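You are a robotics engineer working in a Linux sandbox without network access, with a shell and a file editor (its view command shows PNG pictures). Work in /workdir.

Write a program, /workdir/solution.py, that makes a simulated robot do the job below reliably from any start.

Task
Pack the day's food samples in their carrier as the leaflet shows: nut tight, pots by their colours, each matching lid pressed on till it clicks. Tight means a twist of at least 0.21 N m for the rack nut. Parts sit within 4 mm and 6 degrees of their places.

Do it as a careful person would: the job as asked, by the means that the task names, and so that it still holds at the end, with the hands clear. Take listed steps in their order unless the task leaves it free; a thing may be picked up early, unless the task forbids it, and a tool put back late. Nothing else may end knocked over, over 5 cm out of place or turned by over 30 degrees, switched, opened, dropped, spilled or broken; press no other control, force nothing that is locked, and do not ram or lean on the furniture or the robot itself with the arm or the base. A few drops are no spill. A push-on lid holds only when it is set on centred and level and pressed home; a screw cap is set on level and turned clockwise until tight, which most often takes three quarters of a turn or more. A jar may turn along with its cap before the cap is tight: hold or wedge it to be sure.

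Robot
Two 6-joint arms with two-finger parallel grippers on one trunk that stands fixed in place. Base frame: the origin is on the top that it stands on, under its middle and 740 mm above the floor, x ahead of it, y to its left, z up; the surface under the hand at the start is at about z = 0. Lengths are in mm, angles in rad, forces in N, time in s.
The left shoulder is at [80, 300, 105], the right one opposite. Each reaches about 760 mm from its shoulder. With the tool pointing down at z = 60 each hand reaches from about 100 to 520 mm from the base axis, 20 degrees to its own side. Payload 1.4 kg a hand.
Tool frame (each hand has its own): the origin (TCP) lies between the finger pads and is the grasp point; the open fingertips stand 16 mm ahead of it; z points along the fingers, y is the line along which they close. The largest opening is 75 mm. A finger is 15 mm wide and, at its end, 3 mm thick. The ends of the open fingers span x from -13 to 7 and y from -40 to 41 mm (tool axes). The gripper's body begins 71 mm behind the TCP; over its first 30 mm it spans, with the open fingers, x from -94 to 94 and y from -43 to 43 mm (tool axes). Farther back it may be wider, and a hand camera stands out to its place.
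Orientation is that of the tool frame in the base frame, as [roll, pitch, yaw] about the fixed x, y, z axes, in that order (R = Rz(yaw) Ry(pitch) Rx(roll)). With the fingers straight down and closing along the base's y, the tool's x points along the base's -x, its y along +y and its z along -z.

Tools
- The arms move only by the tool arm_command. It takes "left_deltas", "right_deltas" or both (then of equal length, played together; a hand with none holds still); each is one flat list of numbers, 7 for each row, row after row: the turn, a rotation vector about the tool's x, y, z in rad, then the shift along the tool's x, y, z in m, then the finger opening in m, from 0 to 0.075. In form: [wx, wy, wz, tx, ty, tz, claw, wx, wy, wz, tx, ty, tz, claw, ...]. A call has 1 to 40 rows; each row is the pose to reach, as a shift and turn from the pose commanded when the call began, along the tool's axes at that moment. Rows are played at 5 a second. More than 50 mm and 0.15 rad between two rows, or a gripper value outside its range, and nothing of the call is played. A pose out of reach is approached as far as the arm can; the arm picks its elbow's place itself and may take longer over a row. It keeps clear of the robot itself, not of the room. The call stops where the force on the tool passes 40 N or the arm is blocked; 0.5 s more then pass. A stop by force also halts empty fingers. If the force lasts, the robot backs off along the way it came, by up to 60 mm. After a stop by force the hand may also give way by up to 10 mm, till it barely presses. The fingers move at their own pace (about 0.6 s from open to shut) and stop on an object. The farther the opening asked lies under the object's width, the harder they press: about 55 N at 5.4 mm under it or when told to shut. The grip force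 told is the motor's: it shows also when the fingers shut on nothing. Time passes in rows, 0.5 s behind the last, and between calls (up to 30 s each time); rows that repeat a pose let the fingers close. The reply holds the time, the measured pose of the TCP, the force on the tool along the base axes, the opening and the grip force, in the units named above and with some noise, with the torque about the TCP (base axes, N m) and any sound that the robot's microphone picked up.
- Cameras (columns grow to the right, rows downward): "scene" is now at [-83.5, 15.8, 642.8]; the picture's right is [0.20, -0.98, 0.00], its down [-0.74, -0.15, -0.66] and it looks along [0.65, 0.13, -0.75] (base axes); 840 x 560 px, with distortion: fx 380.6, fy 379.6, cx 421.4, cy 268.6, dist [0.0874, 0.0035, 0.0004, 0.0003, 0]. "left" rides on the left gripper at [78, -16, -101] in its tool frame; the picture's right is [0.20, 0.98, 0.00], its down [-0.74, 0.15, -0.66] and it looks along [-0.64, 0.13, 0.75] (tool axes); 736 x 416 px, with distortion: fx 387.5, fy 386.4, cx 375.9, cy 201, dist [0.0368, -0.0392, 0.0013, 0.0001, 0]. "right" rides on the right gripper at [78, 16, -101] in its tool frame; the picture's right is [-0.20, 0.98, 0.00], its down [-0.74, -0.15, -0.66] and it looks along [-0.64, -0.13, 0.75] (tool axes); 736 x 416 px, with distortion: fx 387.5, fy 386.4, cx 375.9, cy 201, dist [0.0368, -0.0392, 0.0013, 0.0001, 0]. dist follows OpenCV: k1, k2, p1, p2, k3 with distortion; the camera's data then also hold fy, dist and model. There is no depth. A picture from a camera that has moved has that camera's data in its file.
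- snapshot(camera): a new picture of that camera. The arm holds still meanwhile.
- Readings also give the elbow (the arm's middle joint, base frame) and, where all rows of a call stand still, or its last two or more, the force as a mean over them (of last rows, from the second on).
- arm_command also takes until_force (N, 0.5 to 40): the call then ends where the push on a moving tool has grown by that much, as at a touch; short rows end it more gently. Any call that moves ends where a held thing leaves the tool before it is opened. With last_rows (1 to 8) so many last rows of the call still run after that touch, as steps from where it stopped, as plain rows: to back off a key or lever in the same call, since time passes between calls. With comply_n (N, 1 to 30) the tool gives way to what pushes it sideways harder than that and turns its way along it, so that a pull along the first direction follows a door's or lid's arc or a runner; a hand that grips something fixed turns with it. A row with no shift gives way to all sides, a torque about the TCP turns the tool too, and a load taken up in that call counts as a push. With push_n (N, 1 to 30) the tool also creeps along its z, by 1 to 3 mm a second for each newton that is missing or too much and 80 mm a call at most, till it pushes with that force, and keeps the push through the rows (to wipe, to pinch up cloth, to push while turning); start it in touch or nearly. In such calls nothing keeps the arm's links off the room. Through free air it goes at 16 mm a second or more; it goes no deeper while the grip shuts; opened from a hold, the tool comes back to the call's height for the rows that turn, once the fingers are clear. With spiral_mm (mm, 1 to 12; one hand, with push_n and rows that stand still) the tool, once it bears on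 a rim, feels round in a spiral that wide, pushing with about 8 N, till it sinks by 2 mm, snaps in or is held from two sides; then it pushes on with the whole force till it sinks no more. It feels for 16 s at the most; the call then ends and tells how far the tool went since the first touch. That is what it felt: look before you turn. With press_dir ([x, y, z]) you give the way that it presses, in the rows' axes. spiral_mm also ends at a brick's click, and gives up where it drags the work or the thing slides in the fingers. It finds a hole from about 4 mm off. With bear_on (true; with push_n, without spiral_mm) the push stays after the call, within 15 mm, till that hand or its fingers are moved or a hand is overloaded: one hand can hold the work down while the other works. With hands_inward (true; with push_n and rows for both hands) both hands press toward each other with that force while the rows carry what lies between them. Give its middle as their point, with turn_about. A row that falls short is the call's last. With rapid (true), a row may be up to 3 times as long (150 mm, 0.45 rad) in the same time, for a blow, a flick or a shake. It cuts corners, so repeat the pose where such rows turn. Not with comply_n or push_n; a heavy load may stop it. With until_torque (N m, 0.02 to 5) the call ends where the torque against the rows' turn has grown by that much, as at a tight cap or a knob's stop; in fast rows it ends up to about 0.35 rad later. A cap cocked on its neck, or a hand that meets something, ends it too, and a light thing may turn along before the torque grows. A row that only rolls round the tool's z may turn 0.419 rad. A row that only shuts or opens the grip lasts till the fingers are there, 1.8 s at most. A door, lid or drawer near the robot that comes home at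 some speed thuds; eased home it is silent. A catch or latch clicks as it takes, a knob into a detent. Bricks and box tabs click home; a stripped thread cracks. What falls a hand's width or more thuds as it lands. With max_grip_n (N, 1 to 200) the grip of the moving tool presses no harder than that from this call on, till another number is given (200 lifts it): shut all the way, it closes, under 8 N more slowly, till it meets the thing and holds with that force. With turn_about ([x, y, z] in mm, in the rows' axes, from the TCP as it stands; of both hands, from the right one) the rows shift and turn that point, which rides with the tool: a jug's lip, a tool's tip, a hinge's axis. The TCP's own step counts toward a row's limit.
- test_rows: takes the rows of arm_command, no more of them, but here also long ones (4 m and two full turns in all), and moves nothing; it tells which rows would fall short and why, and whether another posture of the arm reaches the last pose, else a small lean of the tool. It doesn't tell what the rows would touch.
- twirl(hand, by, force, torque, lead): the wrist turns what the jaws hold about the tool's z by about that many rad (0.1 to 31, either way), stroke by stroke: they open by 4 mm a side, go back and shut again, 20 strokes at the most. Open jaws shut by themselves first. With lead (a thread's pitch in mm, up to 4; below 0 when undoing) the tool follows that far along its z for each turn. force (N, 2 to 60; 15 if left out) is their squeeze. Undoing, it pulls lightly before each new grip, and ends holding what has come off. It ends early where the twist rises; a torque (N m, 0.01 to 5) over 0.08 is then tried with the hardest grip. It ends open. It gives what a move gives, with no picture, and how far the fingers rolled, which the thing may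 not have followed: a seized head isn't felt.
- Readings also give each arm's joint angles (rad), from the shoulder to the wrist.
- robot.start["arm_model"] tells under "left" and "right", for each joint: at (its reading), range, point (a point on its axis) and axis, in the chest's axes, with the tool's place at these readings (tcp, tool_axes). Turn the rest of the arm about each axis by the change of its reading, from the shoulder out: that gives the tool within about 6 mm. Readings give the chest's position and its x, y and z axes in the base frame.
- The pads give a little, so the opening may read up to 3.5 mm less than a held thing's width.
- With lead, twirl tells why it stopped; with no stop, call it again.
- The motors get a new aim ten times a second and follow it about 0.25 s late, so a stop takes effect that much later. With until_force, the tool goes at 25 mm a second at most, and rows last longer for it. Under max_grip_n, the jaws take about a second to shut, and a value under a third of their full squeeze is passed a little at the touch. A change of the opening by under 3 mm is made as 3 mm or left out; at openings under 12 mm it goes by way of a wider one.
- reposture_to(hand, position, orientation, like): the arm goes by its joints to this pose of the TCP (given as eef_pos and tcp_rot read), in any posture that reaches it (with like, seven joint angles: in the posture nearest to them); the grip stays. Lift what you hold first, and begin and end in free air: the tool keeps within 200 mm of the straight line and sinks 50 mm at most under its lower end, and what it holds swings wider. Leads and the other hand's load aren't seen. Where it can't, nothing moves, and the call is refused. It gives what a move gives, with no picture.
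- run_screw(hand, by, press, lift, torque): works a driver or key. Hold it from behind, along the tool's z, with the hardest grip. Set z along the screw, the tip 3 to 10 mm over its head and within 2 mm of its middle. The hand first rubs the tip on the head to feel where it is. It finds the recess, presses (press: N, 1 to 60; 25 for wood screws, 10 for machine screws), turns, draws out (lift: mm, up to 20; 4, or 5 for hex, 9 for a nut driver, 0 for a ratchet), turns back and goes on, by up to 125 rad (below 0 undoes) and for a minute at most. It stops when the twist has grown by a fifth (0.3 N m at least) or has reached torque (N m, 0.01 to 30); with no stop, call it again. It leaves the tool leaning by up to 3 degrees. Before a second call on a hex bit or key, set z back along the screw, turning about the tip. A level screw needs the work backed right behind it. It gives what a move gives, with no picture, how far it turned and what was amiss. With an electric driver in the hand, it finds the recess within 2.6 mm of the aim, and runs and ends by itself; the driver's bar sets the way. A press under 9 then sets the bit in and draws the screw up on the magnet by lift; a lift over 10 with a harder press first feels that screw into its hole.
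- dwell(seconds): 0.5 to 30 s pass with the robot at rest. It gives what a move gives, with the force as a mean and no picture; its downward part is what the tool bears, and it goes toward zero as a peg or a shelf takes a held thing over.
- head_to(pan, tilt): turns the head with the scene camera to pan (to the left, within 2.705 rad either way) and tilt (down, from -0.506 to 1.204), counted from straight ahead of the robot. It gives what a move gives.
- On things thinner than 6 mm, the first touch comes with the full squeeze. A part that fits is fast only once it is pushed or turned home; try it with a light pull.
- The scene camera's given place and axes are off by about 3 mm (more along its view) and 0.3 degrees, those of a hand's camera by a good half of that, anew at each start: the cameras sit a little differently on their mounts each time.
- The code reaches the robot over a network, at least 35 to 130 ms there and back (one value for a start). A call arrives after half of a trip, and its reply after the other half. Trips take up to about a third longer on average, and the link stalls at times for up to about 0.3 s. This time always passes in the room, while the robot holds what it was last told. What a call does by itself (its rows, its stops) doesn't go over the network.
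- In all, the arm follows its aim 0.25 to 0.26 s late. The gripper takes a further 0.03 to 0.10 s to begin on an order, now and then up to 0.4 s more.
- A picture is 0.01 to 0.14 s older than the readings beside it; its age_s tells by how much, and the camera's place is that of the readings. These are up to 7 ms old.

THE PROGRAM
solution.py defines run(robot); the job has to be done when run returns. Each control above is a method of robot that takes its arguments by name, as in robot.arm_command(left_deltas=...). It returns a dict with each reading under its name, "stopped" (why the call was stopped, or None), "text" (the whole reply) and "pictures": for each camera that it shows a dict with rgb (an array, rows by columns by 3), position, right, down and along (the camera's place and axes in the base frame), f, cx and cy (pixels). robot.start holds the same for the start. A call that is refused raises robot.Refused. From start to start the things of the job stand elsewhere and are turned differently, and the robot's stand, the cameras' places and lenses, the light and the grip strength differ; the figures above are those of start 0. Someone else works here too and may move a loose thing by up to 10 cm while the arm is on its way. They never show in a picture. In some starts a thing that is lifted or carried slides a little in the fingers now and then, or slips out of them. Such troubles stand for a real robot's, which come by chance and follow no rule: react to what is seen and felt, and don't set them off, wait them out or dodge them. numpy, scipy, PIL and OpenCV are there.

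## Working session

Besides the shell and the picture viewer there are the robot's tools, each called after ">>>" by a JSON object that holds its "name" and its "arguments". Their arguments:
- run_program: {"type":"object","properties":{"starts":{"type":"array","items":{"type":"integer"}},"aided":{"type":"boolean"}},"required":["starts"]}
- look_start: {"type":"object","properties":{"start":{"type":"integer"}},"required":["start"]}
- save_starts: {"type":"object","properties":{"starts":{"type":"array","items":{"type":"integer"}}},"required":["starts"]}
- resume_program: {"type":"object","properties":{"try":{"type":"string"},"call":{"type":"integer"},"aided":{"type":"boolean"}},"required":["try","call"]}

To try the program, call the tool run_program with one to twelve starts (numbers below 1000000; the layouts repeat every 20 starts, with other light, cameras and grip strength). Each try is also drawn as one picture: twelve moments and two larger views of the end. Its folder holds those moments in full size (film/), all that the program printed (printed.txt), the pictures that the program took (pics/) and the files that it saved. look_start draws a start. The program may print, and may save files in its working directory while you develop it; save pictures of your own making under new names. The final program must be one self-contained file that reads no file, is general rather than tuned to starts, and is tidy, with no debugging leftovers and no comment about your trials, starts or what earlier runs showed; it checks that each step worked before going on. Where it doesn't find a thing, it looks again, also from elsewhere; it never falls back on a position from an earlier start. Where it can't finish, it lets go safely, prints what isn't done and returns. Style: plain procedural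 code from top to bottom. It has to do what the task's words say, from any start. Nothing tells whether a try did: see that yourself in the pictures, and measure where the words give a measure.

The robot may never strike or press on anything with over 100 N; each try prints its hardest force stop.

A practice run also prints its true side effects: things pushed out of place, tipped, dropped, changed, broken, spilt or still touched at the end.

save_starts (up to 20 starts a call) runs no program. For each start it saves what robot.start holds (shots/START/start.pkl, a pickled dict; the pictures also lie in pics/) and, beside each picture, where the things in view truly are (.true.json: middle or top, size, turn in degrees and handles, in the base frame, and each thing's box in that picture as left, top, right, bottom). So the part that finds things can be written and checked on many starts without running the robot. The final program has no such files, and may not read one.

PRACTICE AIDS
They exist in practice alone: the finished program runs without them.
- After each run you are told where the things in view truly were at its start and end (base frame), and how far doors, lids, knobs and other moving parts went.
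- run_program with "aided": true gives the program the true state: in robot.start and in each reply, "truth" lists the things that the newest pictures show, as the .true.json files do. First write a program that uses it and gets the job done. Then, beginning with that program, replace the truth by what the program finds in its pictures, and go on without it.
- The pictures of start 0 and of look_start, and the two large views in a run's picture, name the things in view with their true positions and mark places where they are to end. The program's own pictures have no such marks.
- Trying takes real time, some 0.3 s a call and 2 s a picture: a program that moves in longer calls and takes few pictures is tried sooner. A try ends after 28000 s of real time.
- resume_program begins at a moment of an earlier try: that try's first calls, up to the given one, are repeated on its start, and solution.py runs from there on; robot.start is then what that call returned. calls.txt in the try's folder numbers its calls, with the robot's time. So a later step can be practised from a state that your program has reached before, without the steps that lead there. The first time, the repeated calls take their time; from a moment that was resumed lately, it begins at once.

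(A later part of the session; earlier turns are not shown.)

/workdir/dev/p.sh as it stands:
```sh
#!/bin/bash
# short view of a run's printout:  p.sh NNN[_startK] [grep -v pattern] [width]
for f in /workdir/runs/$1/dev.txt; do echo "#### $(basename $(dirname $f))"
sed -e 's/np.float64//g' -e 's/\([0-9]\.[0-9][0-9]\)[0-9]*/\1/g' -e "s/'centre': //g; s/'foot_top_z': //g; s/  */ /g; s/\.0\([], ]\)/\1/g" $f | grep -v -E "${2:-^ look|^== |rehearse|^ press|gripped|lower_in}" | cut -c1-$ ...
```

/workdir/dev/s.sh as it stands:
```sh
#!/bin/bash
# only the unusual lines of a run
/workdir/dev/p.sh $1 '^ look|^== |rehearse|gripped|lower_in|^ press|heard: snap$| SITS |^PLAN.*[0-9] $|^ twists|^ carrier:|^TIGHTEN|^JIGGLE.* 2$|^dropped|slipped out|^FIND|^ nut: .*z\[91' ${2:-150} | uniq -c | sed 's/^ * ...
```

```bash
cd /workdir; dev/s.sh '032*' 130 36
```

```text
#### 032_start33
PLAN cold pack 2 left open 68 lean -10 shift 38 z26 pick r147 h -38 put r200 h -55 cost 7.2 tip 0 top 75 RELAY
DROP cold pack 2 row 9 of 17 at [237. 182. 65.]
 cold pack 2: true [198, 173] z[4, 33] yaw -90 tilt 3 est [195.9 174.9 7.5] yaw 90.1
DROP nut row 6 of 26 at [ 185. -174. 71.]
 nut: true [166, -197] z[4, 18] yaw -90 tilt 0 est [ 161.5 -197.5 3.7] yaw 143.6
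DROP yellow pot row 7 of 40 at [ 179. -358. 34.]
JIGGLE yellow pot 4
STUCK yellow pot
 yellow pot: true [151, -343] z[4, 70] yaw -81 tilt 1 est [ 151.7 -350.3 26.1] yaw 127.5
 placed [-350.7 195.7 -17.6] tilt 1.7 NOT SEATED yellow pot: true [151, -343] z[4, 70] yaw -81 tilt 0
the carrier has gone
 placed [-279.2 98.5 -27. ] tilt 0.3 NOT SEATED blue pot: true [159, -270] z[4, 70] yaw -90 tilt 0
the carrier is nowhere to be seen
 [471 arm_command t=1574] stopped in row 2 (right hand): the held thing left the tool; the commanded pose is now the measured one 
DROP red pot row 8 of 32 at [ 304. -317. 37.]
      4 the red pot is nowhere to be seen
Not done: the pots, the lids
END calls 671 t 2324.5 cpu 479
#### 032_start35
DROP cold pack 2 row 14 of 38 at [298. 206. 49.]
 cold pack 2: true [284, 228] z[4, 33] yaw -71 tilt 2 est [284. 229.9 7.5] yaw 108.8
 [121 arm_command t=364] None | heard: thud
DROP rack row 11 of 33 at [428. 218. 118.]
 rack: true [425, 231] z[10, 55] yaw -105 tilt 1 est [425.2 233.6 11.5] yaw 75.7
DROP nut row 11 of 22 at [316. -70. 94.]
 nut: true [264, -90] z[-4, 31] yaw 0 tilt 90 est [ 235.2 -374.9 10. ] yaw 109.1
the nut has gone
the nut is nowhere to be seen
 nut: true [264, -90] z[-4, 31] yaw 0 tilt 90 est [ 233.4 -374.7 10.6] yaw 101.8
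the nut has gone
 nut: true [264, -90] z[-4, 31] yaw 0 tilt 90 est [ 247.5 -382.3 1. ] yaw 109.1
the nut has gone
 nut: true [264, -90] z[-4, 31] yaw 0 tilt 90 est [ 239.2 -299.7 -10.3] yaw 136.7
      4 there is no way to bring the nut to its place
Not done: the nut, the pots, the lids
END calls 359 t 1236.4 cpu 212
#### 032_start42
DROP cold pack 1 row 6 of 40 at [261. 354. 44.]
 cold pack 1: true [253, 349] z[4, 26] yaw -84 tilt 0 est [253.6 352.8 3.7] yaw 96.0
JIGGLE cold pack 1 4
DROP cold pack 2 row 6 of 40 at [331. 358. 36.]
 cold pack 2: true [318, 356] z[4, 26] yaw -85 tilt 0 est [318.2 359.7 4.6] yaw 95.0
DROP nut row 11 of 25 at [299. -0. 75.]
 nut: true [267, -41] z[4, 18] yaw -85 tilt 0 est [264. -39.9 3.9] yaw 170.1
NOTICED ['nut']
the nut has moved
      2 the hand keeps missing its aim
 placed [-151.1 -268.2 -31.1] tilt 0.2 NOT SEATED blue pot: true [246, -118] z[0, 66] yaw -98 tilt 0
NOTICED ['yellow pot']
NOTICED ['red lid', 'yellow lid', 'red pot', 'green pot']
the red lid has moved
NOTICED ['carrier']
the carrier has moved
 placed [ -58.1 -169.7 -31.8] tilt 0.3 NOT SEATED blue pot: true [247, -118] z[0, 66] yaw -98 tilt 0
NOTICED ['blue lid']
the blue lid has moved
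NOTICED ['green lid']
the green lid has moved
DROP red pot row 11 of 40 at [ 340. -293. 57.]
 red pot: true [332, -312] z[4, 70] yaw -79 tilt 0 est [ 327.1 -311.3 4.9] yaw 140.7
DROP yellow pot row 8 of 40 at [ 215. -321. 36.]
 yellow pot: true [191, -321] z[4, 70] yaw -89 tilt 0 est [ 188.2 -321.3 4.7] yaw 128.0
the carrier has gone
 placed [ -36.7 -300.8 -27.6] tilt 0.3 NOT SEATED yellow pot: true [189, -322] z[4, 70] yaw -89 tilt 0
the fingers did not close on the blue lid alone
DROP blue lid row 8 of 37 at [ 406. -149. 45.]
 blue lid: true [407, -172] z[2, 24] yaw -132 tilt 8 est [ 404. -170.8 8.2] yaw 158.7
the carrier has gone
 placed [-175.7 83.9 -83.1] tilt 6.6 NOT SEATED blue lid: true [404, -172] z[3, 24] yaw -132 tilt 7
The carrier is packed.
END calls 775 t 2215 cpu 328
#### 032_start45
DROP cold pack 1 row 6 of 34 at [280. 247. 34.]
 cold pack 1: true [260, 259] z[4, 26] yaw -94 tilt 0 est [258.4 260.7 4.6] yaw 85.9
DROP cold pack 2 row 7 of 35 at [211. 250. 44.]
 cold pack 2: true [189, 265] z[4, 26] yaw -94 tilt 0 est [186.4 266.3 4.6] yaw 86.2
DROP nut row 11 of 20 at [243. -63. 107.]
 nut: true [237, -107] z[0, 24] yaw -89 tilt 23 est [ 234.8 -105.2 5.4] yaw 165.5
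DROP green pot row 18 of 40 at [326. -85. 71.]
      4 the green pot is nowhere to be seen
Not done: the pots, the lids
END calls 534 t 1839.6 cpu 290
#### 032_start47
NOTICED ['cold pack 2']
the cold pack 2 has moved
DROP cold pack 2 row 18 of 35 at [307. 102. 76.]
 cold pack 2: true [294, 135] z[4, 50] yaw -43 tilt 11 est [300.5 131.8 16.3] yaw 137.0
 [135 arm_command t=434] stopped in row 11 (left hand): the held thing left the tool; the commanded pose is now the measured one |
stopped in row 11 (left hand): the held thing left the tool; the commanded pose is now the measured one
 rack: true [422, 189] z[12, 53] yaw -105 tilt 0 est [429.3 187.5 12.4] yaw 75.2
DROP nut row 7 of 40 at [ 280. -170. 42.]
 nut: true [264, -181] z[3, 27] yaw -119 tilt 16 est [ 266.8 -180.6 8. ] yaw 152.9
 [379 arm_command t=1094] stopped in row 1 (right hand): the held thing left the tool; the commanded pose is now the measured one 
DROP green pot row 6 of 23 at [ 376. -236. 42.]
NOTICED ['blue lid']
      4 the green pot is nowhere to be seen
Not done: the pots, the lids
END calls 567 t 1783.2 cpu 292
#### 032_start59
PLAN cold pack 2 left open 68 lean -20 shift 39 z26 pick r135 h -47 put r206 h -56 cost 8.1 tip 0 top 75 RELAY
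JIGGLE cold pack 2 4
DROP rack row 14 of 33 at [342. 133. 103.]
 rack: true [351, 181] z[4, 98] yaw -102 tilt 14 est [356.9 179.5 31.4] yaw 77.6
DROP nut row 18 of 26 at [239. -71. 124.]
the nut is nowhere to be seen
 nut: true [251, -106] z[14, 52] yaw -133 tilt 46 est [ 250.3 -107.8 38.8] yaw -161.5
the nut has gone
 nut: true [251, -106] z[14, 52] yaw -133 tilt 46 est [ 97. -304.1 5. ] yaw 122.3
      4 there is no way to bring the nut to its place
Not done: the nut, the pots, the lids
END calls 285 t 891.5 cpu 167
```

View /workdir/runs/032_start42/film.png

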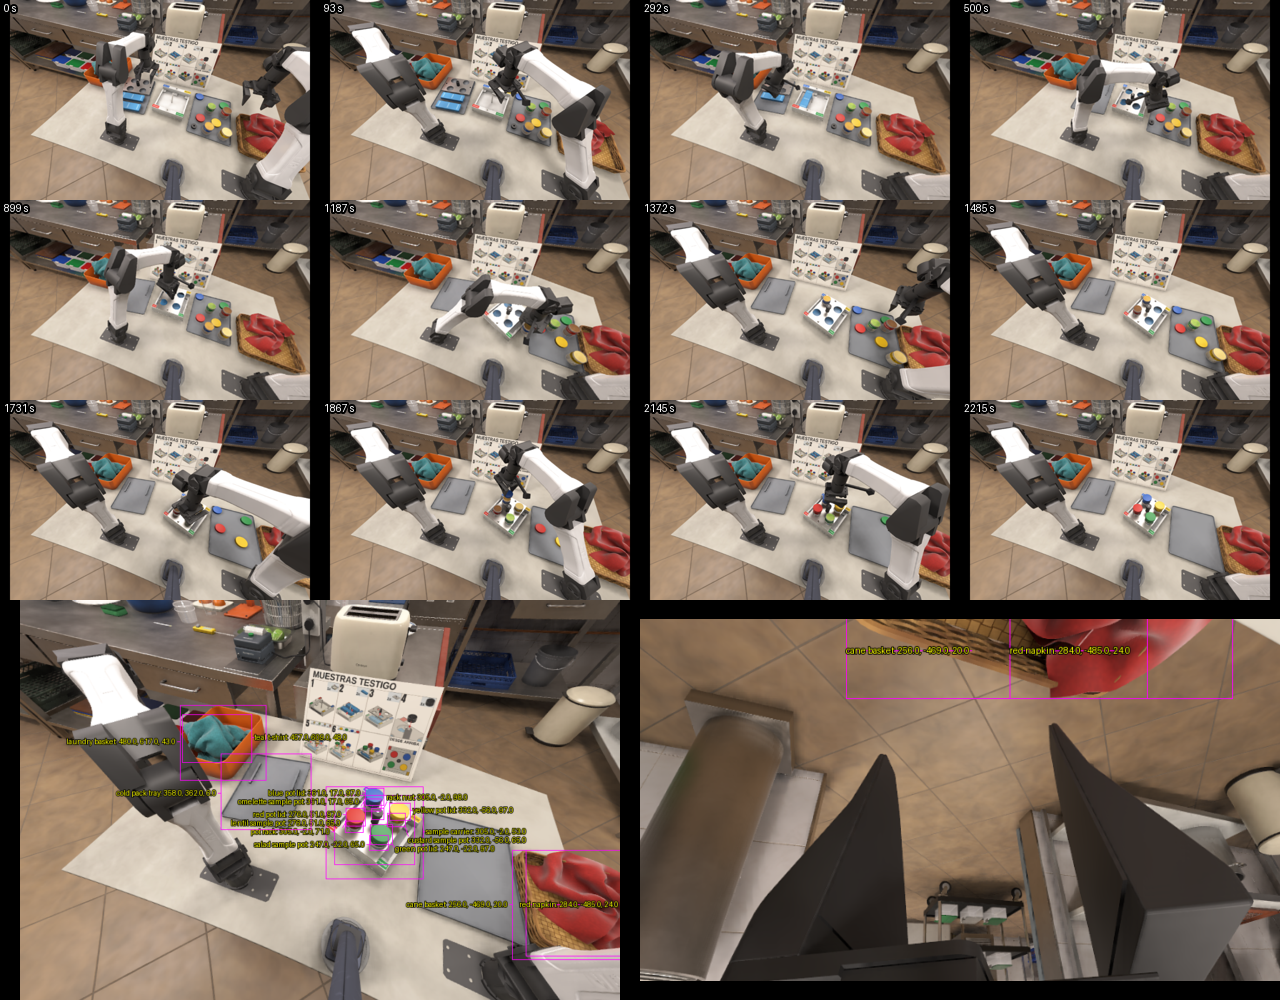

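```bash
cd /workdir; dev/p.sh 032_start42 'xxxx' 175 | awk '/^TIGHTEN/{f=1} f' | sed -n '/twists/,/NOTICED ..carrier/p' | cut -c1-175 | head -70
```

```text
 twists [0.1, 0.08, 0, 0.03, 0.06, 0, -0.01, 0.04, 0, 0.01, -0.02, 0.01, 0.03, -0.02, 0.04, -0.05, -0.01, -0.01, 0.01, 0.03, -0.01, 0.04, 0.09, 0.14, 0.45, 0.42] z 91.1 True
 nut: true [363, 102] z[91, 105] yaw -44 tilt 0 est [362.4 102.3 91.1] yaw -78.5
 carrier: true [363, 102] z[0, 105] yaw -3 tilt 0 est [362.6 102.5 0.1] yaw -3.5
 look 310 scene: carrier 1.00/0.4 0,0 | rack 1.00/0.6 0,0 | rlid 1.00/1 0,0 | blid 1.00/1 0,0 | glid 1.00/0.7 0,0 | ylid 1.00/0.8 0,0 | rpot 1.00/1 0,0 | bpot 0.75/1 0,0 | gpo
== checkpoint 310 plan t=949 cpu 143
PLAN blue pot left open 62 lean 15 shift -1 z53 pick r459 h -2 put r385 h 21 cost 1.2 tip 2 top 176 
 look 312 left: rlid 0.96/0.5 0.1,0 | blid 1.00/0.5 0.2,0 | glid 0.92/0.4 0,0 | ylid 1.00/0.7 0.1,0 | bpot 0.91/0.7 0.1,0 | gpot 0.90/1 0.2,0.1 | ypot 0.93/0.7 0,0 | ptray 0.9
 look 314 left: rlid 0.93/0.7 0.2,0 | blid 1.00/0.4 0.1,0 | ylid 1.00/0.5 0,0 | bpot 0.96/0.9 0.1,0 | gpot 0.78/1 0.2,0.1 | ypot 0.89/0.6 0.1,0 | ptray 0.79/0.3 0.2,0.1
 rehearse at 38: track [-0.4 -0.3 1.9] miss [-0.3 -0.2 1.7] rot [-0.2 -0.1 0.1] trim [-2. 10. -8. 4. 1. 5.]
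 look 316 left: rlid 0.90/1 0.3,0 | bpot 0.88/1 0.1,0 | gpot 0.77/0.7 0.2,0.1 | ypot 0.85/0.4 0,0 | ptray 1.00/0.3 2.1,0.4
 rehearse at 0: track [ 0.3 -0.8 -4. ] miss [ 0.4 -0.9 -4.3] rot [0.5 0.1 0. ] trim [ 1. -3. -2. 2. 2. 7.]
 gripped 43.9
== checkpoint 317 gripped t=971 cpu 145
 look 319 left: blid 1.00/0.7 1.3,0.1 | !!bpot 0.30/0.9 0,0.0
 look 321 left: blid 1.00/0.5 0.1,0 | !!bpot 0.24/0.8 0,0 | nut 0.79/0.3 0.2,0.0
 rehearse at 35: track [-2.9 1.5 0. ] miss [-3.1 1.5 0.1] rot [-0.1 0.5 0.1] trim [-2. 2. -9. -4. -4. 3.]
 look 323 left: blid 1.00/0.5 0.7,0.1 | !!bpot 0.33/0.9 0,0.0
 rehearse at 28: track [-1.9 0.3 14.6] miss [-1.7 0.6 14.8] rot [ 0. -0.8 -0.2] trim [ -1. 18. 11. -24. 1. -1.]
 look 325 left: blid 1.00/0.4 0.7,0.1 | !!bpot 0.26/0.9 0,0.0
 rehearse at 28: track [ 2.6 -1. 15.5] miss [ 2.8 -1.3 15.8] rot [-1.2 -2. -0.2] trim [ -0. 34. 27. -31. -3. -2.]
 look 327 left: blid 1.00/0.4 0.7,0.1 | !!bpot 0.30/0.9 0,0.0
 rehearse at 28: track [ 2.9 -1.1 15.3] miss [ 3.1 -1.1 15.6] rot [-1.5 -1.7 -0.2] trim [ -1. 40. 39. -37. -10. -3.]
 look 329 left: blid 0.96/0.4 0.8,0.1 | !!bpot 0.36/0.9 0,0.0
 rehearse at 28: track [ 2.5 -0.9 15.1] miss [ 2.7 -1.1 15.5] rot [-1.3 -2.5 -0.2] trim [ -1. 40. 40. -34. -12. -4.]
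 look 331 left: blid 0.93/0.5 0.4,0 | !!bpot 0.29/0.9 0,0.0
 rehearse at 28: track [ 3. -1. 15.4] miss [ 3.1 -1. 15.6] rot [-1.3 -2.2 -0.2] trim [ -1. 40. 40. -35. -15. -4.]
the hand keeps missing its aim
 look 334 left: !!rlid 0.14/0.6 0,0 | !!blid 0.03/0.9 0,0 | !!glid 0.04/0.4 0,0 | !!ylid 0.50/1 0,0 | !!rpot 0.00/0.6 0,0 | !!bpot 0.40/0.9 0,0 | !!ypot 0.20/0.9 0,0 | !!ptray
 look 336 left: !!rlid 0.11/0.6 0,0 | !!blid 0.02/1 0,0 | !!glid 0.03/0.3 0,0 | !!ylid 0.50/1 0,0 | !!rpot 0.00/0.6 0,0 | bpot 0.52/0.9 13.1,5.7 | !!gpot 0.04/0.4 0,0 | !!ypot
 rehearse at 35: track [-29.3 81.5 15. ] miss [-35.1 80.3 2.4] rot [ 5.6 -14.2 3.1] trim [-21. 40. 20. -40. 5. -24.]
 look 338 left: !!rlid 0.09/0.5 0,0 | !!blid 0.05/1 0,0 | !!glid 0.06/0.5 0,0 | !!ylid 0.02/0.5 0,0 | !!rpot 0.02/0.9 0,0 | bpot 0.65/0.9 10.4,0.9 | !!gpot 0.00/0.3 0,0 | !!yp
 rehearse at 35: track [-27.2 64.4 5. ] miss [-22.5 65.9 -3.9] rot [ 8.4 -10.2 2. ] trim [-37. 40. 4. -40. 21. -40.]
 look 340 left: !!rlid 0.04/0.9 0,0 | !!glid 0.10/0.5 0,0 | !!ylid 0.01/0.7 0,0 | !!rpot 0.05/0.3 0,0 | !!bpot 0.20/0.9 0,0 | !!gpot 0.04/1 0,0 | ypot 0.52/0.3 1.7,0.2
 rehearse at 35: track [ 7.9 -23.8 -10.6] miss [ 8.4 -23.1 -9.6] rot [-4.9 -0.4 -0.1] trim [-25. 28. 9. -28. 10. -28.]
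 look 342 left: !!rlid 0.04/0.9 0,0 | !!glid 0.08/0.6 0,0 | !!ylid 0.07/0.6 0,0 | bpot 0.57/0.8 23.2,24.2 | !!gpot 0.02/1 0,0 | !!ypot 0.28/0.5 0,0 | !!ptray 0.05/0.3 0,0.0
 rehearse at 35: track [ 4. -14.4 -10.6] miss [ 10.4 -14.4 -10.7] rot [19. 6.3 0.6] trim [-15. 24. -1. -18. 6. -18.]
 look 344 left: !!rlid 0.08/0.5 0,0 | !!glid 0.13/0.4 0,0 | !!ylid 0.05/0.6 0,0 | !!rpot 0.03/0.5 0,0 | bpot 0.82/0.8 1.3,0.4 | !!gpot 0.08/1 0,0 | !!ypot 0.29/0.3 0,0.0
 rehearse at 35: track [ 1.2 -7.8 -12.7] miss [ 0.4 -8.6 -12.5] rot [ 1.4 1.2 -0. ] trim [ -8. 14. 0. -16. 4. -9.]
the hand keeps missing its aim
 look 347 left: !!rlid 0.07/0.3 0,0 | !!glid 0.10/0.5 0,0 | !!ylid 0.04/0.6 0,0 | !!rpot 0.03/0.4 0,0 | bpot 0.82/0.8 0.8,0.5 | !!gpot 0.05/1 0,0 | !!ypot 0.36/0.6 0,0.0
 look 349 left: !!rlid 0.06/0.4 0,0 | !!glid 0.12/0.4 0,0 | !!ylid 0.03/0.5 0,0 | !!rpot 0.05/0.4 0,0 | bpot 0.93/0.8 0.4,0.2 | !!gpot 0.07/1 0,0 | !!ypot 0.27/0.5 0,0.0
 rehearse at 35: track [-1.3 -2.1 -9.6] miss [-1.5 -2.1 -9.4] rot [1. 0.9 0.4] trim [ -3. -1. -10. -10. 1. 3.]
 look 351 left: !!rlid 0.07/0.3 0,0 | !!glid 0.14/0.3 0,0 | !!ylid 0.08/0.5 0,0 | !!rpot 0.11/0.7 0,0 | bpot 0.87/0.8 0.3,0.2 | !!gpot 0.07/1 0,0 | !!ypot 0.26/0.5 0,0.0
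 rehearse at 28: track [0.3 0.4 0.5] miss [0.3 0.3 0.5] rot [ 0.1 -0.2 -0. ] trim [ -3. 2. -14. -5. 3. 2.]
 lower_in left -2.9 off [-0.3 0.7 -2.9]
 look 357 left: !!glid 0.13/0.4 0,0 | !!ylid 0.10/0.5 0,0 | !!rpot 0.04/0.7 0,0 | bpot 1.00/0.4 1.1,0.3 | !!gpot 0.04/1 0,0 | !!ypot 0.30/0.9 0,0.0
 placed [-151.1 -268.2 -31.1] tilt 0.2 NOT SEATED blue pot: true [246, -118] z[0, 66] yaw -98 tilt 0
 look 358 scene: !!rlid 0.25/0.3 0,0 | bpot 0.76/0.8 0,0 | !!ypot 0.26/0.8 0,0 | !!ptray 0.30/0.4 0,0.0
 look search scene red lid False ['0.86/0.2', '0.26/0.4']
 look search scene yellow pot True ['0.92/1.0', '0.91/1.0', '0.53/1.0']
NOTICED ['yellow pot']
 look 363 right: fingers 0.92/1 0,0 | !!ylid 0.21/0.9 0,0 | ypot 0.88/1 3,0.9
== checkpoint 363 plan t=1090 cpu 162
PLAN blue pot left open 62 lean 15 shift -1 z53 pick r457 h 0 put r386 h 66 cost 1.5 tip 4 top 176 
 look 368 left: !!rlid 0.02/0.5 0,0 | !!blid 0.00/0.5 0,0 | !!glid 0.10/0.3 0,0 | !!ylid 0.03/0.5 0,0 | !!rpot 0.02/0.3 0,0 | bpot 0.91/0.6 1.6,0.3 | !!gpot 0.02/1 0,0 | ypot 
 look search left red lid True ['0.97/0.6', '0.96/0.4', '0.93/0.5']
 look search left blue lid False ['0.79/0.4', '0.71/0.3', '0.51/0.8']
 look search left green lid False ['0.62/1.0', '0.59/1.0', '0.54/1.0']
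 look search left yellow lid True ['0.97/0.5', '0.88/0.5', '0.18/0.7']
 look search left red pot True ['0.77/1.0', '0.52/1.0', '0.22/0.9']
 look search left green pot True ['0.75/0.9', '0.26/1.0', '0.06/0.8']
NOTICED ['red lid', 'yellow lid', 'red pot', 'green pot']
the red lid has moved
 look 370 scene: rlid 1.00/0.8 0,0 | ylid 0.98/1 0,0 | rpot 0.99/1 0,0 | bpot 0.85/1 0,0 | gpot 0.86/0.5 0,0 | ypot 0.91/1 0,0 | !!ptray 0.29/0.4 0,0.0
 look 374 right: fingers 0.96/1 0,0 | rlid 0.97/1 1.1,0.3 | !!glid 0.06/0.9 0,0 | ylid 0.90/0.8 0.8,0.5 | rpot 0.88/1 1.6,0.7 | bpot 0.78/0.6 0.2,0.1 | gpot 0.82/0.4 0.8,0.7 |
== checkpoint 374 plan t=1148 cpu 168
PLAN blue pot left open 62 lean 15 shift -1 z53 pick r456 h 45 put r386 h 66 cost 1.7 tip 6 top 135 
 look 378 left: rlid 1.00/1 0.5,0.1 | !!glid 0.06/1 0,0 | ylid 1.00/0.7 0.2,0.3 | rpot 0.88/1 0.1,0.2 | bpot 0.91/0.7 0.3,0.1 | gpot 0.84/0.6 0.2,0.2 | !!ptray 0.15/0.5 0,0.0
 look search left green lid False ['0.77/0.3']
 look 380 left: rlid 0.96/0.9 0.9,0.1 | !!glid 0.06/1 0,0 | ylid 0.97/1 0.1,0 | rpot 0.91/1 0.1,0.1 | bpot 0.95/0.9 0.2,0 | gpot 0.79/0.4 0.2,0.2 | !!ptray 0.17/0.5 0,0.0
```

```bash
cd /workdir && wc -l src/*.py && cat src/a_head.py src/e_move.py
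```

```text
   85 src/a_head.py
  223 src/b_shapes.py
  210 src/c_filter.py
  356 src/d_vision.py
  177 src/e_move.py
  219 src/f_plan.py
  168 src/g_find.py
  391 src/h_job.py
 1829 total
"""Pack the day's food samples in their carrier.

The leaflet's order is followed: two cold packs, the rack, its nut, four pots, four lids.

The arms' readings are some millimetres and degrees off, so a Kalman filter holds the pose of every
thing and camera together with the errors of both arms.  Each picture corrects it, by matching the
known outlines of the things to the edges in the picture.  Every grasp and every setting down is
aimed from a fresh picture and checked in another.

Lengths are in mm, angles in rad.  Poses are 4x4 matrices; a thing's frame is at the middle of its foot.
"""
import itertools
from types import SimpleNamespace as Record

import cv2
import numpy as np
from scipy.linalg import block_diag
from scipy.spatial import ConvexHull
from scipy.spatial.transform import Rotation

DEG = np.pi / 180
UP = np.array([0.0, 0.0, 1.0])
inv = np.linalg.inv
norm = np.linalg.norm

# All that is known of the robot and the room; set_up() fills it.
world = Record()


class Setback(Exception):
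    """A step didn't work; the text tells how."""


# ------------------------------------------------------------------------------------------ poses

def pose(shift=(0, 0, 0), turn=(0, 0, 0)):
    """The pose, or poses, with this shift and rotation vector."""
    shift, turn = np.broadcast_arrays(np.asarray(shift, float), np.asarray(turn, float))
    T = np.zeros(shift.shape[:-1] + (4, 4))
    T[..., :3, :3] = Rotation.from_rotvec(np.array(turn).reshape(-1, 3)).as_matrix().reshape(turn.shape + (3,))
    T[..., :3, 3] = shift
    T[..., 3, 3] = 1
    return T


def pose_of(position, rotation):
    return pose(position, Rotation.from_matrix(rotation).as_rotvec())


def nudge(twist):
    return pose(twist[..., :3], twist[..., 3:])


def twist_of(T):
    return np.concatenate([T[..., :3, 3], Rotation.from_matrix(T[..., :3, :3]).as_rotvec()], -1)


def apply(T, points):
    """Points moved by one pose or by each of several."""
    return np.asarray(points, float) @ np.swapaxes(T[..., :3, :3], -1, -2) + T[..., None, :3, 3]


def adjoint(T):
    """Carries a twist given in the frame T over to the frame that T is given in."""
    R = T[:3, :3]
    return np.block([[R, np.cross(T[:3, 3], R.T).T], [np.zeros((3, 3)), R]])


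def unit(v):
    v = np.asarray(v, float)
    return v / np.maximum(norm(v, axis=-1, keepdims=True), 1e-9)


def yaw_of(T):
    return np.arctan2(T[1, 0], T[0, 0])


def tilt_of(T):
    return np.arccos(np.clip(T[2, 2], -1, 1))


def wrap(angle, period=2 * np.pi):
    return (angle + period / 2) % period - period / 2


# ----------------------------------------------------------------------------------------- moving

# Where a descent begins, beside its line: so the joints that it doesn't use always come from one side.
SIDESTEP = np.array([.015, -.03, 0, 0, .03, .03])
RUN_UP = 24.0


def tool_pose(point, heading, lean):
    """The tool at a point with its camera behind it as seen along heading, and its tips leaning that way."""
    heading, lean = np.asarray(heading, float)[..., None], np.asarray(lean, float)[..., None]
    return pose(point, heading * UP) @ pose(turn=(np.pi - lean) * (0, 1, 0))


def heading_of(T):
    return np.arctan2(-T[..., 0, 1], T[..., 1, 1])


def ready_pose(arm, direction):
    """The tool held high and clear of the arm, in a direction from its foot."""
    return tool_pose(arm.foot[:3, 3] + 270 * spoke(direction) + 190 * UP, direction, .25)


def spoke(angle):
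    return np.stack([np.cos(angle), np.sin(angle), np.zeros_like(angle)], -1)


def bearing(arm, point):
    """The direction and the distance of a point from the arm's foot."""
    x, y = point[:2] - arm.foot[:2, 3]
    return np.arctan2(y, x), np.hypot(x, y)


def raised(T, height):
    return pose(np.multiply.outer(height, UP)) @ T


def readings_for(arm, T):
    """The joint readings at which the tool truly is at T, or at each of several poses."""
    true = joints_for(arm, inv(where(arm.parent)) @ T)
    last = np.nan_to_num(true.reshape(-1, 6)[-1])
    return true - error_terms(arm, last, arm.play) @ arm.errors


def slack(arm, q):
    """The least distance of the joints from their limits; negative where they can't take these angles."""
    return np.nan_to_num(np.minimum(q - arm.limits[:, 0], arm.limits[:, 1] - q).min(-1), nan=-1)


def within_reach(arm, poses):
    """Tool poses tipped outward as little as the joints need, and by how much; inf where no tipping helps."""
    tips = np.arange(0, 41, 2) * DEG
    axes = unit(np.cross(poses[:, :3, 3] - arm.foot[:3, 3], UP))
    tipped = pose(poses[:, None, :3, 3], axes[:, None] * tips[:, None])
    tipped[..., :3, :3] = tipped[..., :3, :3] @ poses[:, None, :3, :3]
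    fits = slack(arm, readings_for(arm, tipped)) > .05
    first = fits.argmax(1)
    return tipped[np.arange(len(poses)), first], np.where(fits.any(1), tips[first], np.inf)


def joint_path(arm, poses):
    poses, tips = within_reach(arm, poses)
    if np.isinf(tips).any():
        raise Setback('out of reach')
    return readings_for(arm, poses)


def order(control, **arguments):
    """Call one of the robot's moving controls and take in its readings."""
    try:
        reply = control(**arguments)
    except world.robot.Refused as refusal:
        raise Setback(f'the robot refused: {refusal}') from None
    for arm in world.arms:
        note_joints(arm, joints_for(arm, inv(arm.foot) @ read_pose(reply, arm.name)))
        arm.width = reply[arm.name + '_width']
    world.snaps += 'snap' in str(reply.get('heard'))
    return reply


def in_steps(arm, q, waypoints, mm, rad):
    """Joint angles from q through the waypoints, so close that the tool moves at most mm and rad between two."""
    rows = []
    for goal in waypoints:
        tools = chain(arm, np.linspace(q, goal, 4))[6]
        steps = twist_of(inv(tools[:-1]) @ tools[1:])
        count = 3 * max(norm(steps[:, :3], axis=1).max() / mm, norm(steps[:, 3:], axis=1).max() / rad)
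        rows += list(np.linspace(q, goal, int(count) + 2)[1:])
        q = goal
    return rows


def rows_for(arm, commands):
    """Joint commands as the robot takes them: rows of the tool's turn and shift from its commanded pose."""
    rows = twist_of(inv(chain(arm, arm.command)[6]) @ chain(arm, commands)[6])
    rows = np.c_[rows[:, 3:], rows[:, :3] / 1e3, np.full(len(rows), arm.opening / 1e3)]
    return {arm.name + '_deltas': rows.ravel().tolist()}


def play(arm, commands, **options):
    """Play joint commands as rows of the tool's pose.  After a stop, the commanded pose is known only roughly."""
    commands = in_steps(arm, arm.command, np.clip(commands, *(arm.limits + (.005, -.005)).T), 47, .14)
    while True:
        some, commands = commands[:40], commands[40:]
        reply = order(world.robot.arm_command, **rows_for(arm, some), **options)
        arm.command = some[-1]
        if reply['stopped'] or 'out of reach' in reply['text']:
            arm.command, arm.tracked = arm.q.copy(), False
            raise Setback(reply['stopped'] or 'the arm fell short')
        if not commands:
            return reply


def take_command(arm, q):
    """Set the commanded pose outright, in free air, so that it is known again."""
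    T = arm.foot @ chain(arm, q)[6]
    order(world.robot.reposture_to, hand=arm.name, position=T[:3, 3].tolist(),
          orientation=Rotation.from_matrix(T[:3, :3]).as_euler('xyz').tolist())
    arm.command, arm.tracked = q.copy(), True


def drive(arm, waypoints):
    """Go through joint waypoints, a row each at least, leading each joint by as much as friction makes it trail."""
    commands, way, anchor = [], np.zeros(6), arm.q
    for row in in_steps(arm, arm.q, waypoints, 35, .11):
        moves = np.abs(row - anchor) > 2.5e-3
        way, anchor = np.where(moves, np.sign(row - anchor), way), np.where(moves, row, anchor)
        commands.append(row + arm.trim + way * LAGS)
    arm.play = np.where(way == 0, arm.play, way)
    return play(arm, commands + [commands[-1]] * 2 + [waypoints[-1] + arm.trim])


def shift_up(arm, height):
    """Go straight up, or down."""
    drive(arm, joint_path(arm, raised(where(arm), np.linspace(0, height, int(abs(height) / 10) + 2)[1:])))


def come_down(arm, T, clear, last):
    """Lower the tool steadily to the height last over T, from a run-up over the height where all is still clear.

    Small steps make the joints stick and jump, but such a descent comes out the same each time.
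    """
    now, top = where(arm), clear + RUN_UP
    rise = raised(now, np.arange(10, T[2, 3] + top - now[2, 3], 10))
    heights = np.r_[top, np.linspace(top, last, int((top - last) / 4) + 2)]
    path = joint_path(arm, np.concatenate([rise, raised(T, heights)]))
    path[len(rise):] += np.clip((heights - top) / (.8 * RUN_UP) + 1, 0, 1)[:, None] * SIDESTEP
    drive(arm, path)
    return path[-1]


def rehearse(arm, aim, clear, last, tolerance, check):
    """Come down in free air and look, till the tool gets to where aim() wants it; learn from each miss."""
    for gain in (1, .8, .6, .5, .5):
        goal = come_down(arm, aim(), clear, last)
        if where(arm)[2, 3] > aim()[2, 3] + last + 18:
            raise Setback('something is in the way')
        arm.trim = np.clip(arm.trim + gain * np.clip(goal - arm.q, -.02, .02), -.04, .04)
        check()
        miss = where(arm)[:3, 3] - raised(aim(), last)[:3, 3]
        if norm(miss * (1, 1, .4)) < tolerance:
            return
    if norm(miss * (1, 1, .4)) > tolerance + 2.5:
        raise Setback('the hand keeps missing its aim')


def press(arm, q, point, force):
    """From the joint angles q, press a point of the tool straight down, by bending each joint as far as that takes."""
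    twists = joint_twists(where(arm.parent) @ chain(arm, q))
    bends = -force * 1e-3 * (twists[2] + np.cross(twists[3:].T, point)[:, 2]) / STIFFNESS
    return play(arm, [(arm.command + q + arm.trim + bends) / 2] + [q + arm.trim + bends] * 3)


def set_fingers(arm, opening, squeeze=200):
    arm.opening = opening
    play(arm, [arm.command] * 4, max_grip_n=squeeze)
```

```bash
cd /workdir && cat src/h_job.py
```

```text
# --------------------------------------------------------------------------------------- handling

def pick_up(plan):
    """Grip a thing as planned."""
    arm, thing, hold = plan.arm, plan.thing, HOLDS[plan.thing.kind]
    clear = hold.top - hold.tips + 8

    def aim():
        return tool_for(thing, where(thing), plan.grasp, heading_of(plan.pick))

    def check():
        for other in keep_track(arm.camera, thing):
            raise Setback(f'the {other.name} has moved')

    park(other_arm(arm))
    arm.opening = plan.opening
    travel(arm, raised(aim(), clear + RUN_UP))
    check()
    rehearse(arm, aim, clear, clear, 4, check)
    rehearse(arm, aim, clear, 0, 2, check)
    set_fingers(arm, 0, hold.squeeze)
    if not -5 < arm.width - hold.width < .8:
        loosen(thing, spread(5, 3))
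        raise Setback(f'the fingers did not close on the {thing.name} alone')
    plan.origin = seat_on(None, where(thing))
    world.vacated.append(Record(kind=thing.kind, seat=plan.origin))
    attach(thing, arm)
    loosen(thing, spread(1.5, 1))
    arm.held, arm.plan, thing.not_at = thing, plan, []


def check_hold(arm):
    """Feel whether the fingers still hold their thing."""
    thing = arm.held
    if arm.width < HOLDS[thing.kind].width / 3:
        arm.held = None
        lose(thing, f'the {thing.name} slipped out')


def watch_carrier(camera):
    """Take a picture; it is a setback if the carrier is no longer where it was."""
    needed = None if camera is world.scene else world.carrier
    if any(thing is world.carrier for thing in keep_track(camera, needed)):
        raise Setback('the carrier has moved')


def carry_over(arm, seat, heading):
    """Bring the held thing over a seat, and rehearse the way down; returns the tool's pose at the seat."""
    thing, entry = arm.held, HOLDS[arm.held.kind].entry

    def aim():
        return tool_for(thing, place_of(seat), inv(thing.T), heading)

    def check():
        check_hold(arm)
        loosen(thing, spread(.3, .2))
        if seat.parent is None:
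            look(arm.camera)
            return
        watch_carrier(arm.camera)
        if tilt_of(arm.plan.grasp @ thing.T) > 9 * DEG:
            raise Setback(f'the {thing.name} has swung in the fingers')

    travel(arm, raised(aim(), entry + 5 + RUN_UP))
    if thing is world.rack:  # it may hide the carrier from the hand's camera
        watch_carrier(world.scene)
    check()
    rehearse(arm, aim, entry + 12, entry + 12, 6, check)
    rehearse(arm, aim, entry + 5, entry + 5, 1.2, check)
    return aim()


def slant_in(arm, seat, heading):
    """Slip a pack between the carrier's high walls: the near end first, and up to its wall to make room for the far end."""
    pack, place = arm.held, place_of(seat)
    far = np.sign(place[:3, 0] @ (place - arm.foot)[:3, 3])

    def slanted(x, z, degrees):
        end = seat.T @ pose((far * (x - PACK_END), 0, z), (0, -far * degrees * DEG, 0))
        return seat_on(seat.parent, end @ pose((far * PACK_END, 0, 0)))

    come_down(arm, carry_over(arm, slanted(4, 0, 7), heading), HOLDS['pack'].entry + 5, 30)
    stages = [(0, 29.5, 7), (-4, 29, 7), *((-4, 25.5 + slant / 2, slant) for slant in range(7, -1, -1)), (-1, 23, 0)]
    poses = [tool_for(pack, place_of(slanted(*stage)), inv(pack.T), heading) for stage in stages]
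    drive(arm, joint_path(arm, np.array(poses)))
    return stages[-1][1]


def free_lag(arm, T):
    """How far above its aim friction alone may leave the tool; that grows with the reach."""
    return 4 + max(bearing(arm, T[:3, 3])[1] - 370, 0) / 12


def lower_in(arm, T, asked):
    """Lower the tool on to T for as long as it gets to the heights asked of it; returns the height that is left."""
    left, lag = where(arm)[2, 3] - T[2, 3], free_lag(arm, T)
    while 1.5 < left < asked + lag:
        asked = max(left - lag - 8, 1.4 - lag)
        drive(arm, joint_path(arm, raised(T, np.linspace(left, asked, int((left - asked) / 5) + 3)[1:])))
        left = where(arm)[2, 3] - T[2, 3]
    return left


def jiggle(arm, T, radius):
    """Circle and twist a little while bearing lightly on what is in the way, so that the held thing drops in.

    The touch pushes the soft arm aside, so the circle's middle is set off the other way.
    """
    now = where(arm)[:3, 3]
    middle = np.r_[T[:2, 3] - np.clip(now[:2] - T[:2, 3], -5, 5), now[2] - free_lag(arm, T) - 1]
    angles = np.linspace(0, 2 * np.pi, 13)
    sizes = np.minimum(np.minimum(angles, angles[::-1]), 1)
    twists = np.sin(2 * angles) * (.7 * DEG * radius if arm.held.kind in SYMMETRY else 0)
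    poses = pose(turn=np.outer(twists, UP)) @ pose_of((0, 0, 0), T[:3, :3])
    poses[:, :3, 3] = middle + radius * sizes[:, None] * spoke(angles)
    drive(arm, joint_path(arm, poses))


def set_down(arm, seat, heading):
    """Set the held thing on a seat; tells whether it went all the way."""
    thing, entry = arm.held, HOLDS[arm.held.kind].entry
    if thing.kind == 'pack' and seat.parent is world.carrier:
        asked = slant_in(arm, seat, heading)
    else:
        asked = max(entry - 10, -2)
        come_down(arm, carry_over(arm, seat, heading), entry + 5, asked)
    T = tool_for(thing, place_of(seat), inv(thing.T), heading)
    left, radius, near = lower_in(arm, T, asked), 2, np.clip(entry / 5, 2.5, 5)
    while left > near and radius <= 4:
        jiggle(arm, T, radius)
        left, before = lower_in(arm, T, left), left
        radius = 2 if left < before - 8 else radius + 2
    check_hold(arm)
    return left <= near


def press_home(arm):
    """Press the held lid on, ever harder, till it is heard to click."""
    lid, q, point = arm.held, arm.q.copy(), where(arm.held)[:3, 3]
    try:
        for force in range(12, 37, 4):
            if press(arm, q, point, force)[arm.name + '_force'][2] > 30 or world.snaps > arm.plan.snaps:
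                break
    except Setback as setback:
        print(setback)
    press(arm, q, point, 0)
    lid.clicked = world.snaps > arm.plan.snaps
    return lid.clicked


def let_go(arm, parent):
    """Open the fingers, rise clear of the thing and see where it stays."""
    thing, hold = arm.held, HOLDS[arm.held.kind]
    play(arm, [arm.q + arm.trim])
    set_fingers(arm, arm.plan.opening)
    attach(thing, parent)
    loosen(thing, spread(1.5, 1))
    arm.held = None
    shift_up(arm, hold.top - hold.tips + 25)
    see_where_it_stays(arm, thing)


def move(plan):
    """Take a thing to its seat as planned."""
    arm, thing = plan.arm, plan.thing
    world.failures.append(plan.pick)  # a pose counts as failed till it has worked
    pick_up(plan)
    world.failures[-1], plan.snaps = plan.put, world.snaps
    for _ in range(3):
        if set_down(arm, plan.seat, heading_of(plan.put)) and (not on_pot(plan.seat) or press_home(arm)):
            let_go(arm, plan.seat.parent)
            world.failures.pop()
            return
    raise Setback(f'the {thing.name} will not go home')


def put_back(arm):
    """Set the held thing down where it was taken from."""
    set_down(arm, arm.plan.origin, heading_of(arm.plan.pick))
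    let_go(arm, None)


def back_off():
    """After a setback: let go of what is only touched, and raise the hands that are low."""
    for arm in world.arms:
        try:
            if arm.held:
                check_hold(arm)
        except Setback as setback:
            print(setback)
        try:
            if not arm.held and arm.opening == 0:
                set_fingers(arm, min(max(arm.width + 14, 42), 75))
            if where(arm)[2, 3] < 140:
                shift_up(arm, min(140 - where(arm)[2, 3], 50))
        except Setback as setback:
            print(setback)


# ---------------------------------------------------------------------------------------- the nut

TIGHT = .21  # N m
THREAD_PITCH = 1.25
# Where the tool grips the nut, at any height of it on the thread.
NUT_GRIP = 103 * UP


def plan_strokes():
    """The arm, the lean and the row of headings that give the longest easy stroke round the stud."""
    stud, ways = apply(where(world.carrier), [NUT_GRIP])[0], []
    for arm, lean in itertools.product(world.arms, np.arange(0, 26, 5) * DEG):
        direction, distance = bearing(arm, stud)
        headings = direction + np.arange(102, -103, -6) * DEG
        poses = tool_pose(stud, headings, lean)
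        fits = slack(arm, readings_for(arm, raised(poses, 6))) > .08
        fits &= intrusion(terrain(arm, [world.nut]), poses, hand_points([HOLDS['nut'].opening])).around < 0
        for good, run in itertools.groupby(range(len(fits)), fits.__getitem__):
            run = list(run)
            ways += [(len(run) - 40 * lean - distance / 50, arm, lean, headings[run])] * bool(good and len(run) > 5)
    if not ways:
        raise Setback('the nut is out of reach')
    return max(ways, key=lambda way: way[0])[1:]


def resists(twists):
    """Whether the latest twists lie well over TIGHT beyond the wrist's friction; they dip where the fingers slip."""
    friction = np.median(twists[:-4][:12]) if len(twists) > 8 else .1
    return len(twists) > 1 and np.mean(sorted(twists[-4:])[-2:]) - friction > TIGHT + .12


def tighten():
    """Turn the nut down, stroke by stroke, till it resists."""
    nut, hold = world.nut, HOLDS['nut']
    arm, lean, headings = plan_strokes()

    def aim(heading=headings[0]):
        return tool_pose(apply(where(world.carrier), [NUT_GRIP])[0], heading, lean)

    def check():
        watch_carrier(arm.camera)

    park(other_arm(arm))
    arm.opening = hold.opening
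    travel(arm, raised(aim(), 32 + RUN_UP))
    check()
    rehearse(arm, aim, 32, 32, 3, check)
    come_down(arm, aim(), 32, 0)
    for _ in range(int(9 * 2 * np.pi / np.ptp(headings)) + 1):
        set_fingers(arm, 0, 45)
        if abs(arm.width - hold.width) > 3:
            raise Setback('the fingers missed the nut')
        parts = 1 if nut.T[2, 3] > TUBE_TOP + 1.6 else len(headings) // 3
        for part in np.array_split(headings[1:], parts):
            nut.twists.append(drive(arm, joint_path(arm, aim(part)))[arm.name + '_ft_torque'][2])
            if resists(nut.twists):
                break
        play(arm, [arm.q + arm.trim])
        set_fingers(arm, hold.opening)
        nut.T[2, 3] = max(nut.T[2, 3] - THREAD_PITCH * (headings[0] - part[-1]) / (2 * np.pi), TUBE_TOP)
        loosen(nut, spread((0, 0, .3), 0))
        loosen(world.carrier, spread((1, 1, 0), (0, 0, 1)))
        if resists(nut.twists):
            shift_up(arm, 40)
            check()
            nut.tight = nut.T[2, 3] < TUBE_TOP + 2.5
            return
        drive(arm, joint_path(arm, aim(headings[::-1])))
        check()
    raise Setback('the nut keeps turning')


# ---------------------------------------------------------------------------------------- the job

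def sits(thing, seat):
    """Whether a thing is on a seat, well within the 4 mm and 6 degrees that are allowed."""
    T = inv(seat.T) @ relate(thing, seat.parent)[0]
    turn = wrap(yaw_of(T), SYMMETRY[thing.kind]) if thing.kind in SYMMETRY else 0
    return (thing.found and thing.parent is seat.parent and (thing.kind != 'lid' or thing.clicked)
            and norm(T[:2, 3]) < 3.5 and T[2, 3] < 3.5 and np.hypot(tilt_of(T), turn) < 5 * DEG)


def still_open(pairs):
    """The pairs of a thing and a seat for it of which neither is done with."""
    done = [(thing, seat) for thing, seat in pairs if sits(thing, seat)]
    return [(thing, seat) for thing, seat in pairs if not any(thing is a or seat is b for a, b in done)]


def next_plan(pairs):
    """The first good plan for one of the pairs; else one that sets a thing where it is easier to take; else any."""
    plans = []
    for thing, seat in pairs:
        plans += filter(None, [choose_plan(thing, seat)])
        if plans and plans[-1].cost < GOOD_COST:
            return plans[-1]
    for thing, seat in pairs:
        others = [where(other)[:3, 3] for other in world.things[1:-1] if other.found]
        for spot in (spot.seat for spot in world.vacated if spot.kind == thing.kind):
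            if spot.T[2, 3] < 15 and norm(others - spot.T[:3, 3], axis=1).min() > 2 * HALF_WIDTH[thing.kind] + 5:
                first = choose_plan(thing, spot)
                before, thing.T = thing.T, inv(where(thing.parent)) @ spot.T
                second = first and choose_plan(thing, seat)
                thing.T = before
                if second:
                    first.cost += second.cost + 2
                    plans.append(first)
    if not plans:
        raise Setback(f'there is no way to bring the {pairs[0][0].name} to its place')
    return min(plans, key=lambda plan: plan.cost)


def stow(pairs):
    """Do one step of the leaflet, given the pairs of a thing and a seat that it may take; tells whether it is done."""
    setbacks = []
    for _ in range(6 + 3 * len(pairs)):
        try:
            for arm in world.arms:
                if arm.held:
                    put_back(arm)
            if not still_open(pairs):
                break
            keep_track(world.scene)
            for thing in [world.carrier] + [thing for thing, _ in still_open(pairs)]:
                if not is_there(thing):
                    find(thing)
            unsure = [thing for thing in world.things if not thing.sure]
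            world.surroundings = np.minimum(world.surroundings, map_surroundings(unsure))
            move(next_plan(still_open(pairs)))
            setbacks = []
        except Setback as setback:
            print(setback)
            back_off()
            setbacks.append(str(setback))
            if setbacks.count(str(setback)) == 4:
                break
    return not still_open(pairs)


def far_first(pairs, arm):
    """Far seats come first, so that the hand needn't reach over what it has set down."""
    return sorted(pairs, key=lambda pair: -bearing(arm, place_of(pair[1])[:3, 3])[1])


def screw_on():
    """Set the nut on the stud and tighten it; tells whether it is tight."""
    for _ in range(4):
        if world.nut.tight or not stow([(world.nut, seat_on(world.carrier, pose(THREAD_START * UP)))]):
            break
        try:
            tighten()
        except Setback as setback:
            print(setback)
            back_off()
    return world.nut.tight


def pack_carrier():
    """Follow the leaflet; returns the names of the steps that are not done."""
    carrier = world.carrier
    pockets = [seat_on(carrier, pose((0, y, FLOOR_TOP))) for y in (-POCKET_Y, POCKET_Y)]
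    packs = far_first([(pack, pocket) for pocket in pockets for pack in world.packs], world.left)
    rack = [(world.rack, seat_on(carrier, pose(WALL_TOP * UP)))]
    pots = far_first([(world.pots[colour], seat_on(carrier, pose((a * HOLE_X, b * HOLE_Y, PACK_TOP))))
                      for colour, (a, b) in CORNERS.items()], world.right)
    lids = [(world.lids[pot.colour], seat_on(pot, pose(LID_REST * UP))) for pot, _ in pots]
    steps = [('the cold packs', packs), ('the rack', rack), ('the nut', None), ('the pots', pots), ('the lids', lids)]
    for number, (_, pairs) in enumerate(steps):
        if not (stow(pairs) if pairs else screw_on()):
            return [name for name, _ in steps[number:]]
    for arm in world.arms:
        park(arm)
    shows = look(world.scene).shows
    for lid, _ in lids:
        if shows[lid.name] is False:
            see_where_it_stays(min(world.arms, key=lambda arm: bearing(arm, where(lid)[:3, 3])[1]), lid)
    return ['the lids'] if still_open(lids) else []


def run(robot):
    try:
        get_bearings(robot)
        undone = pack_carrier()
    except Setback as setback:
        undone = [f'the job ({setback})']
    for arm in world.arms:
        try:
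            if arm.held:
                put_back(arm)
            park(arm)
        except Setback as setback:
            undone.append(f'clearing the {arm.name} hand ({setback})')
    print('Not done: ' + ', '.join(undone) if undone else 'The carrier is packed.')
```

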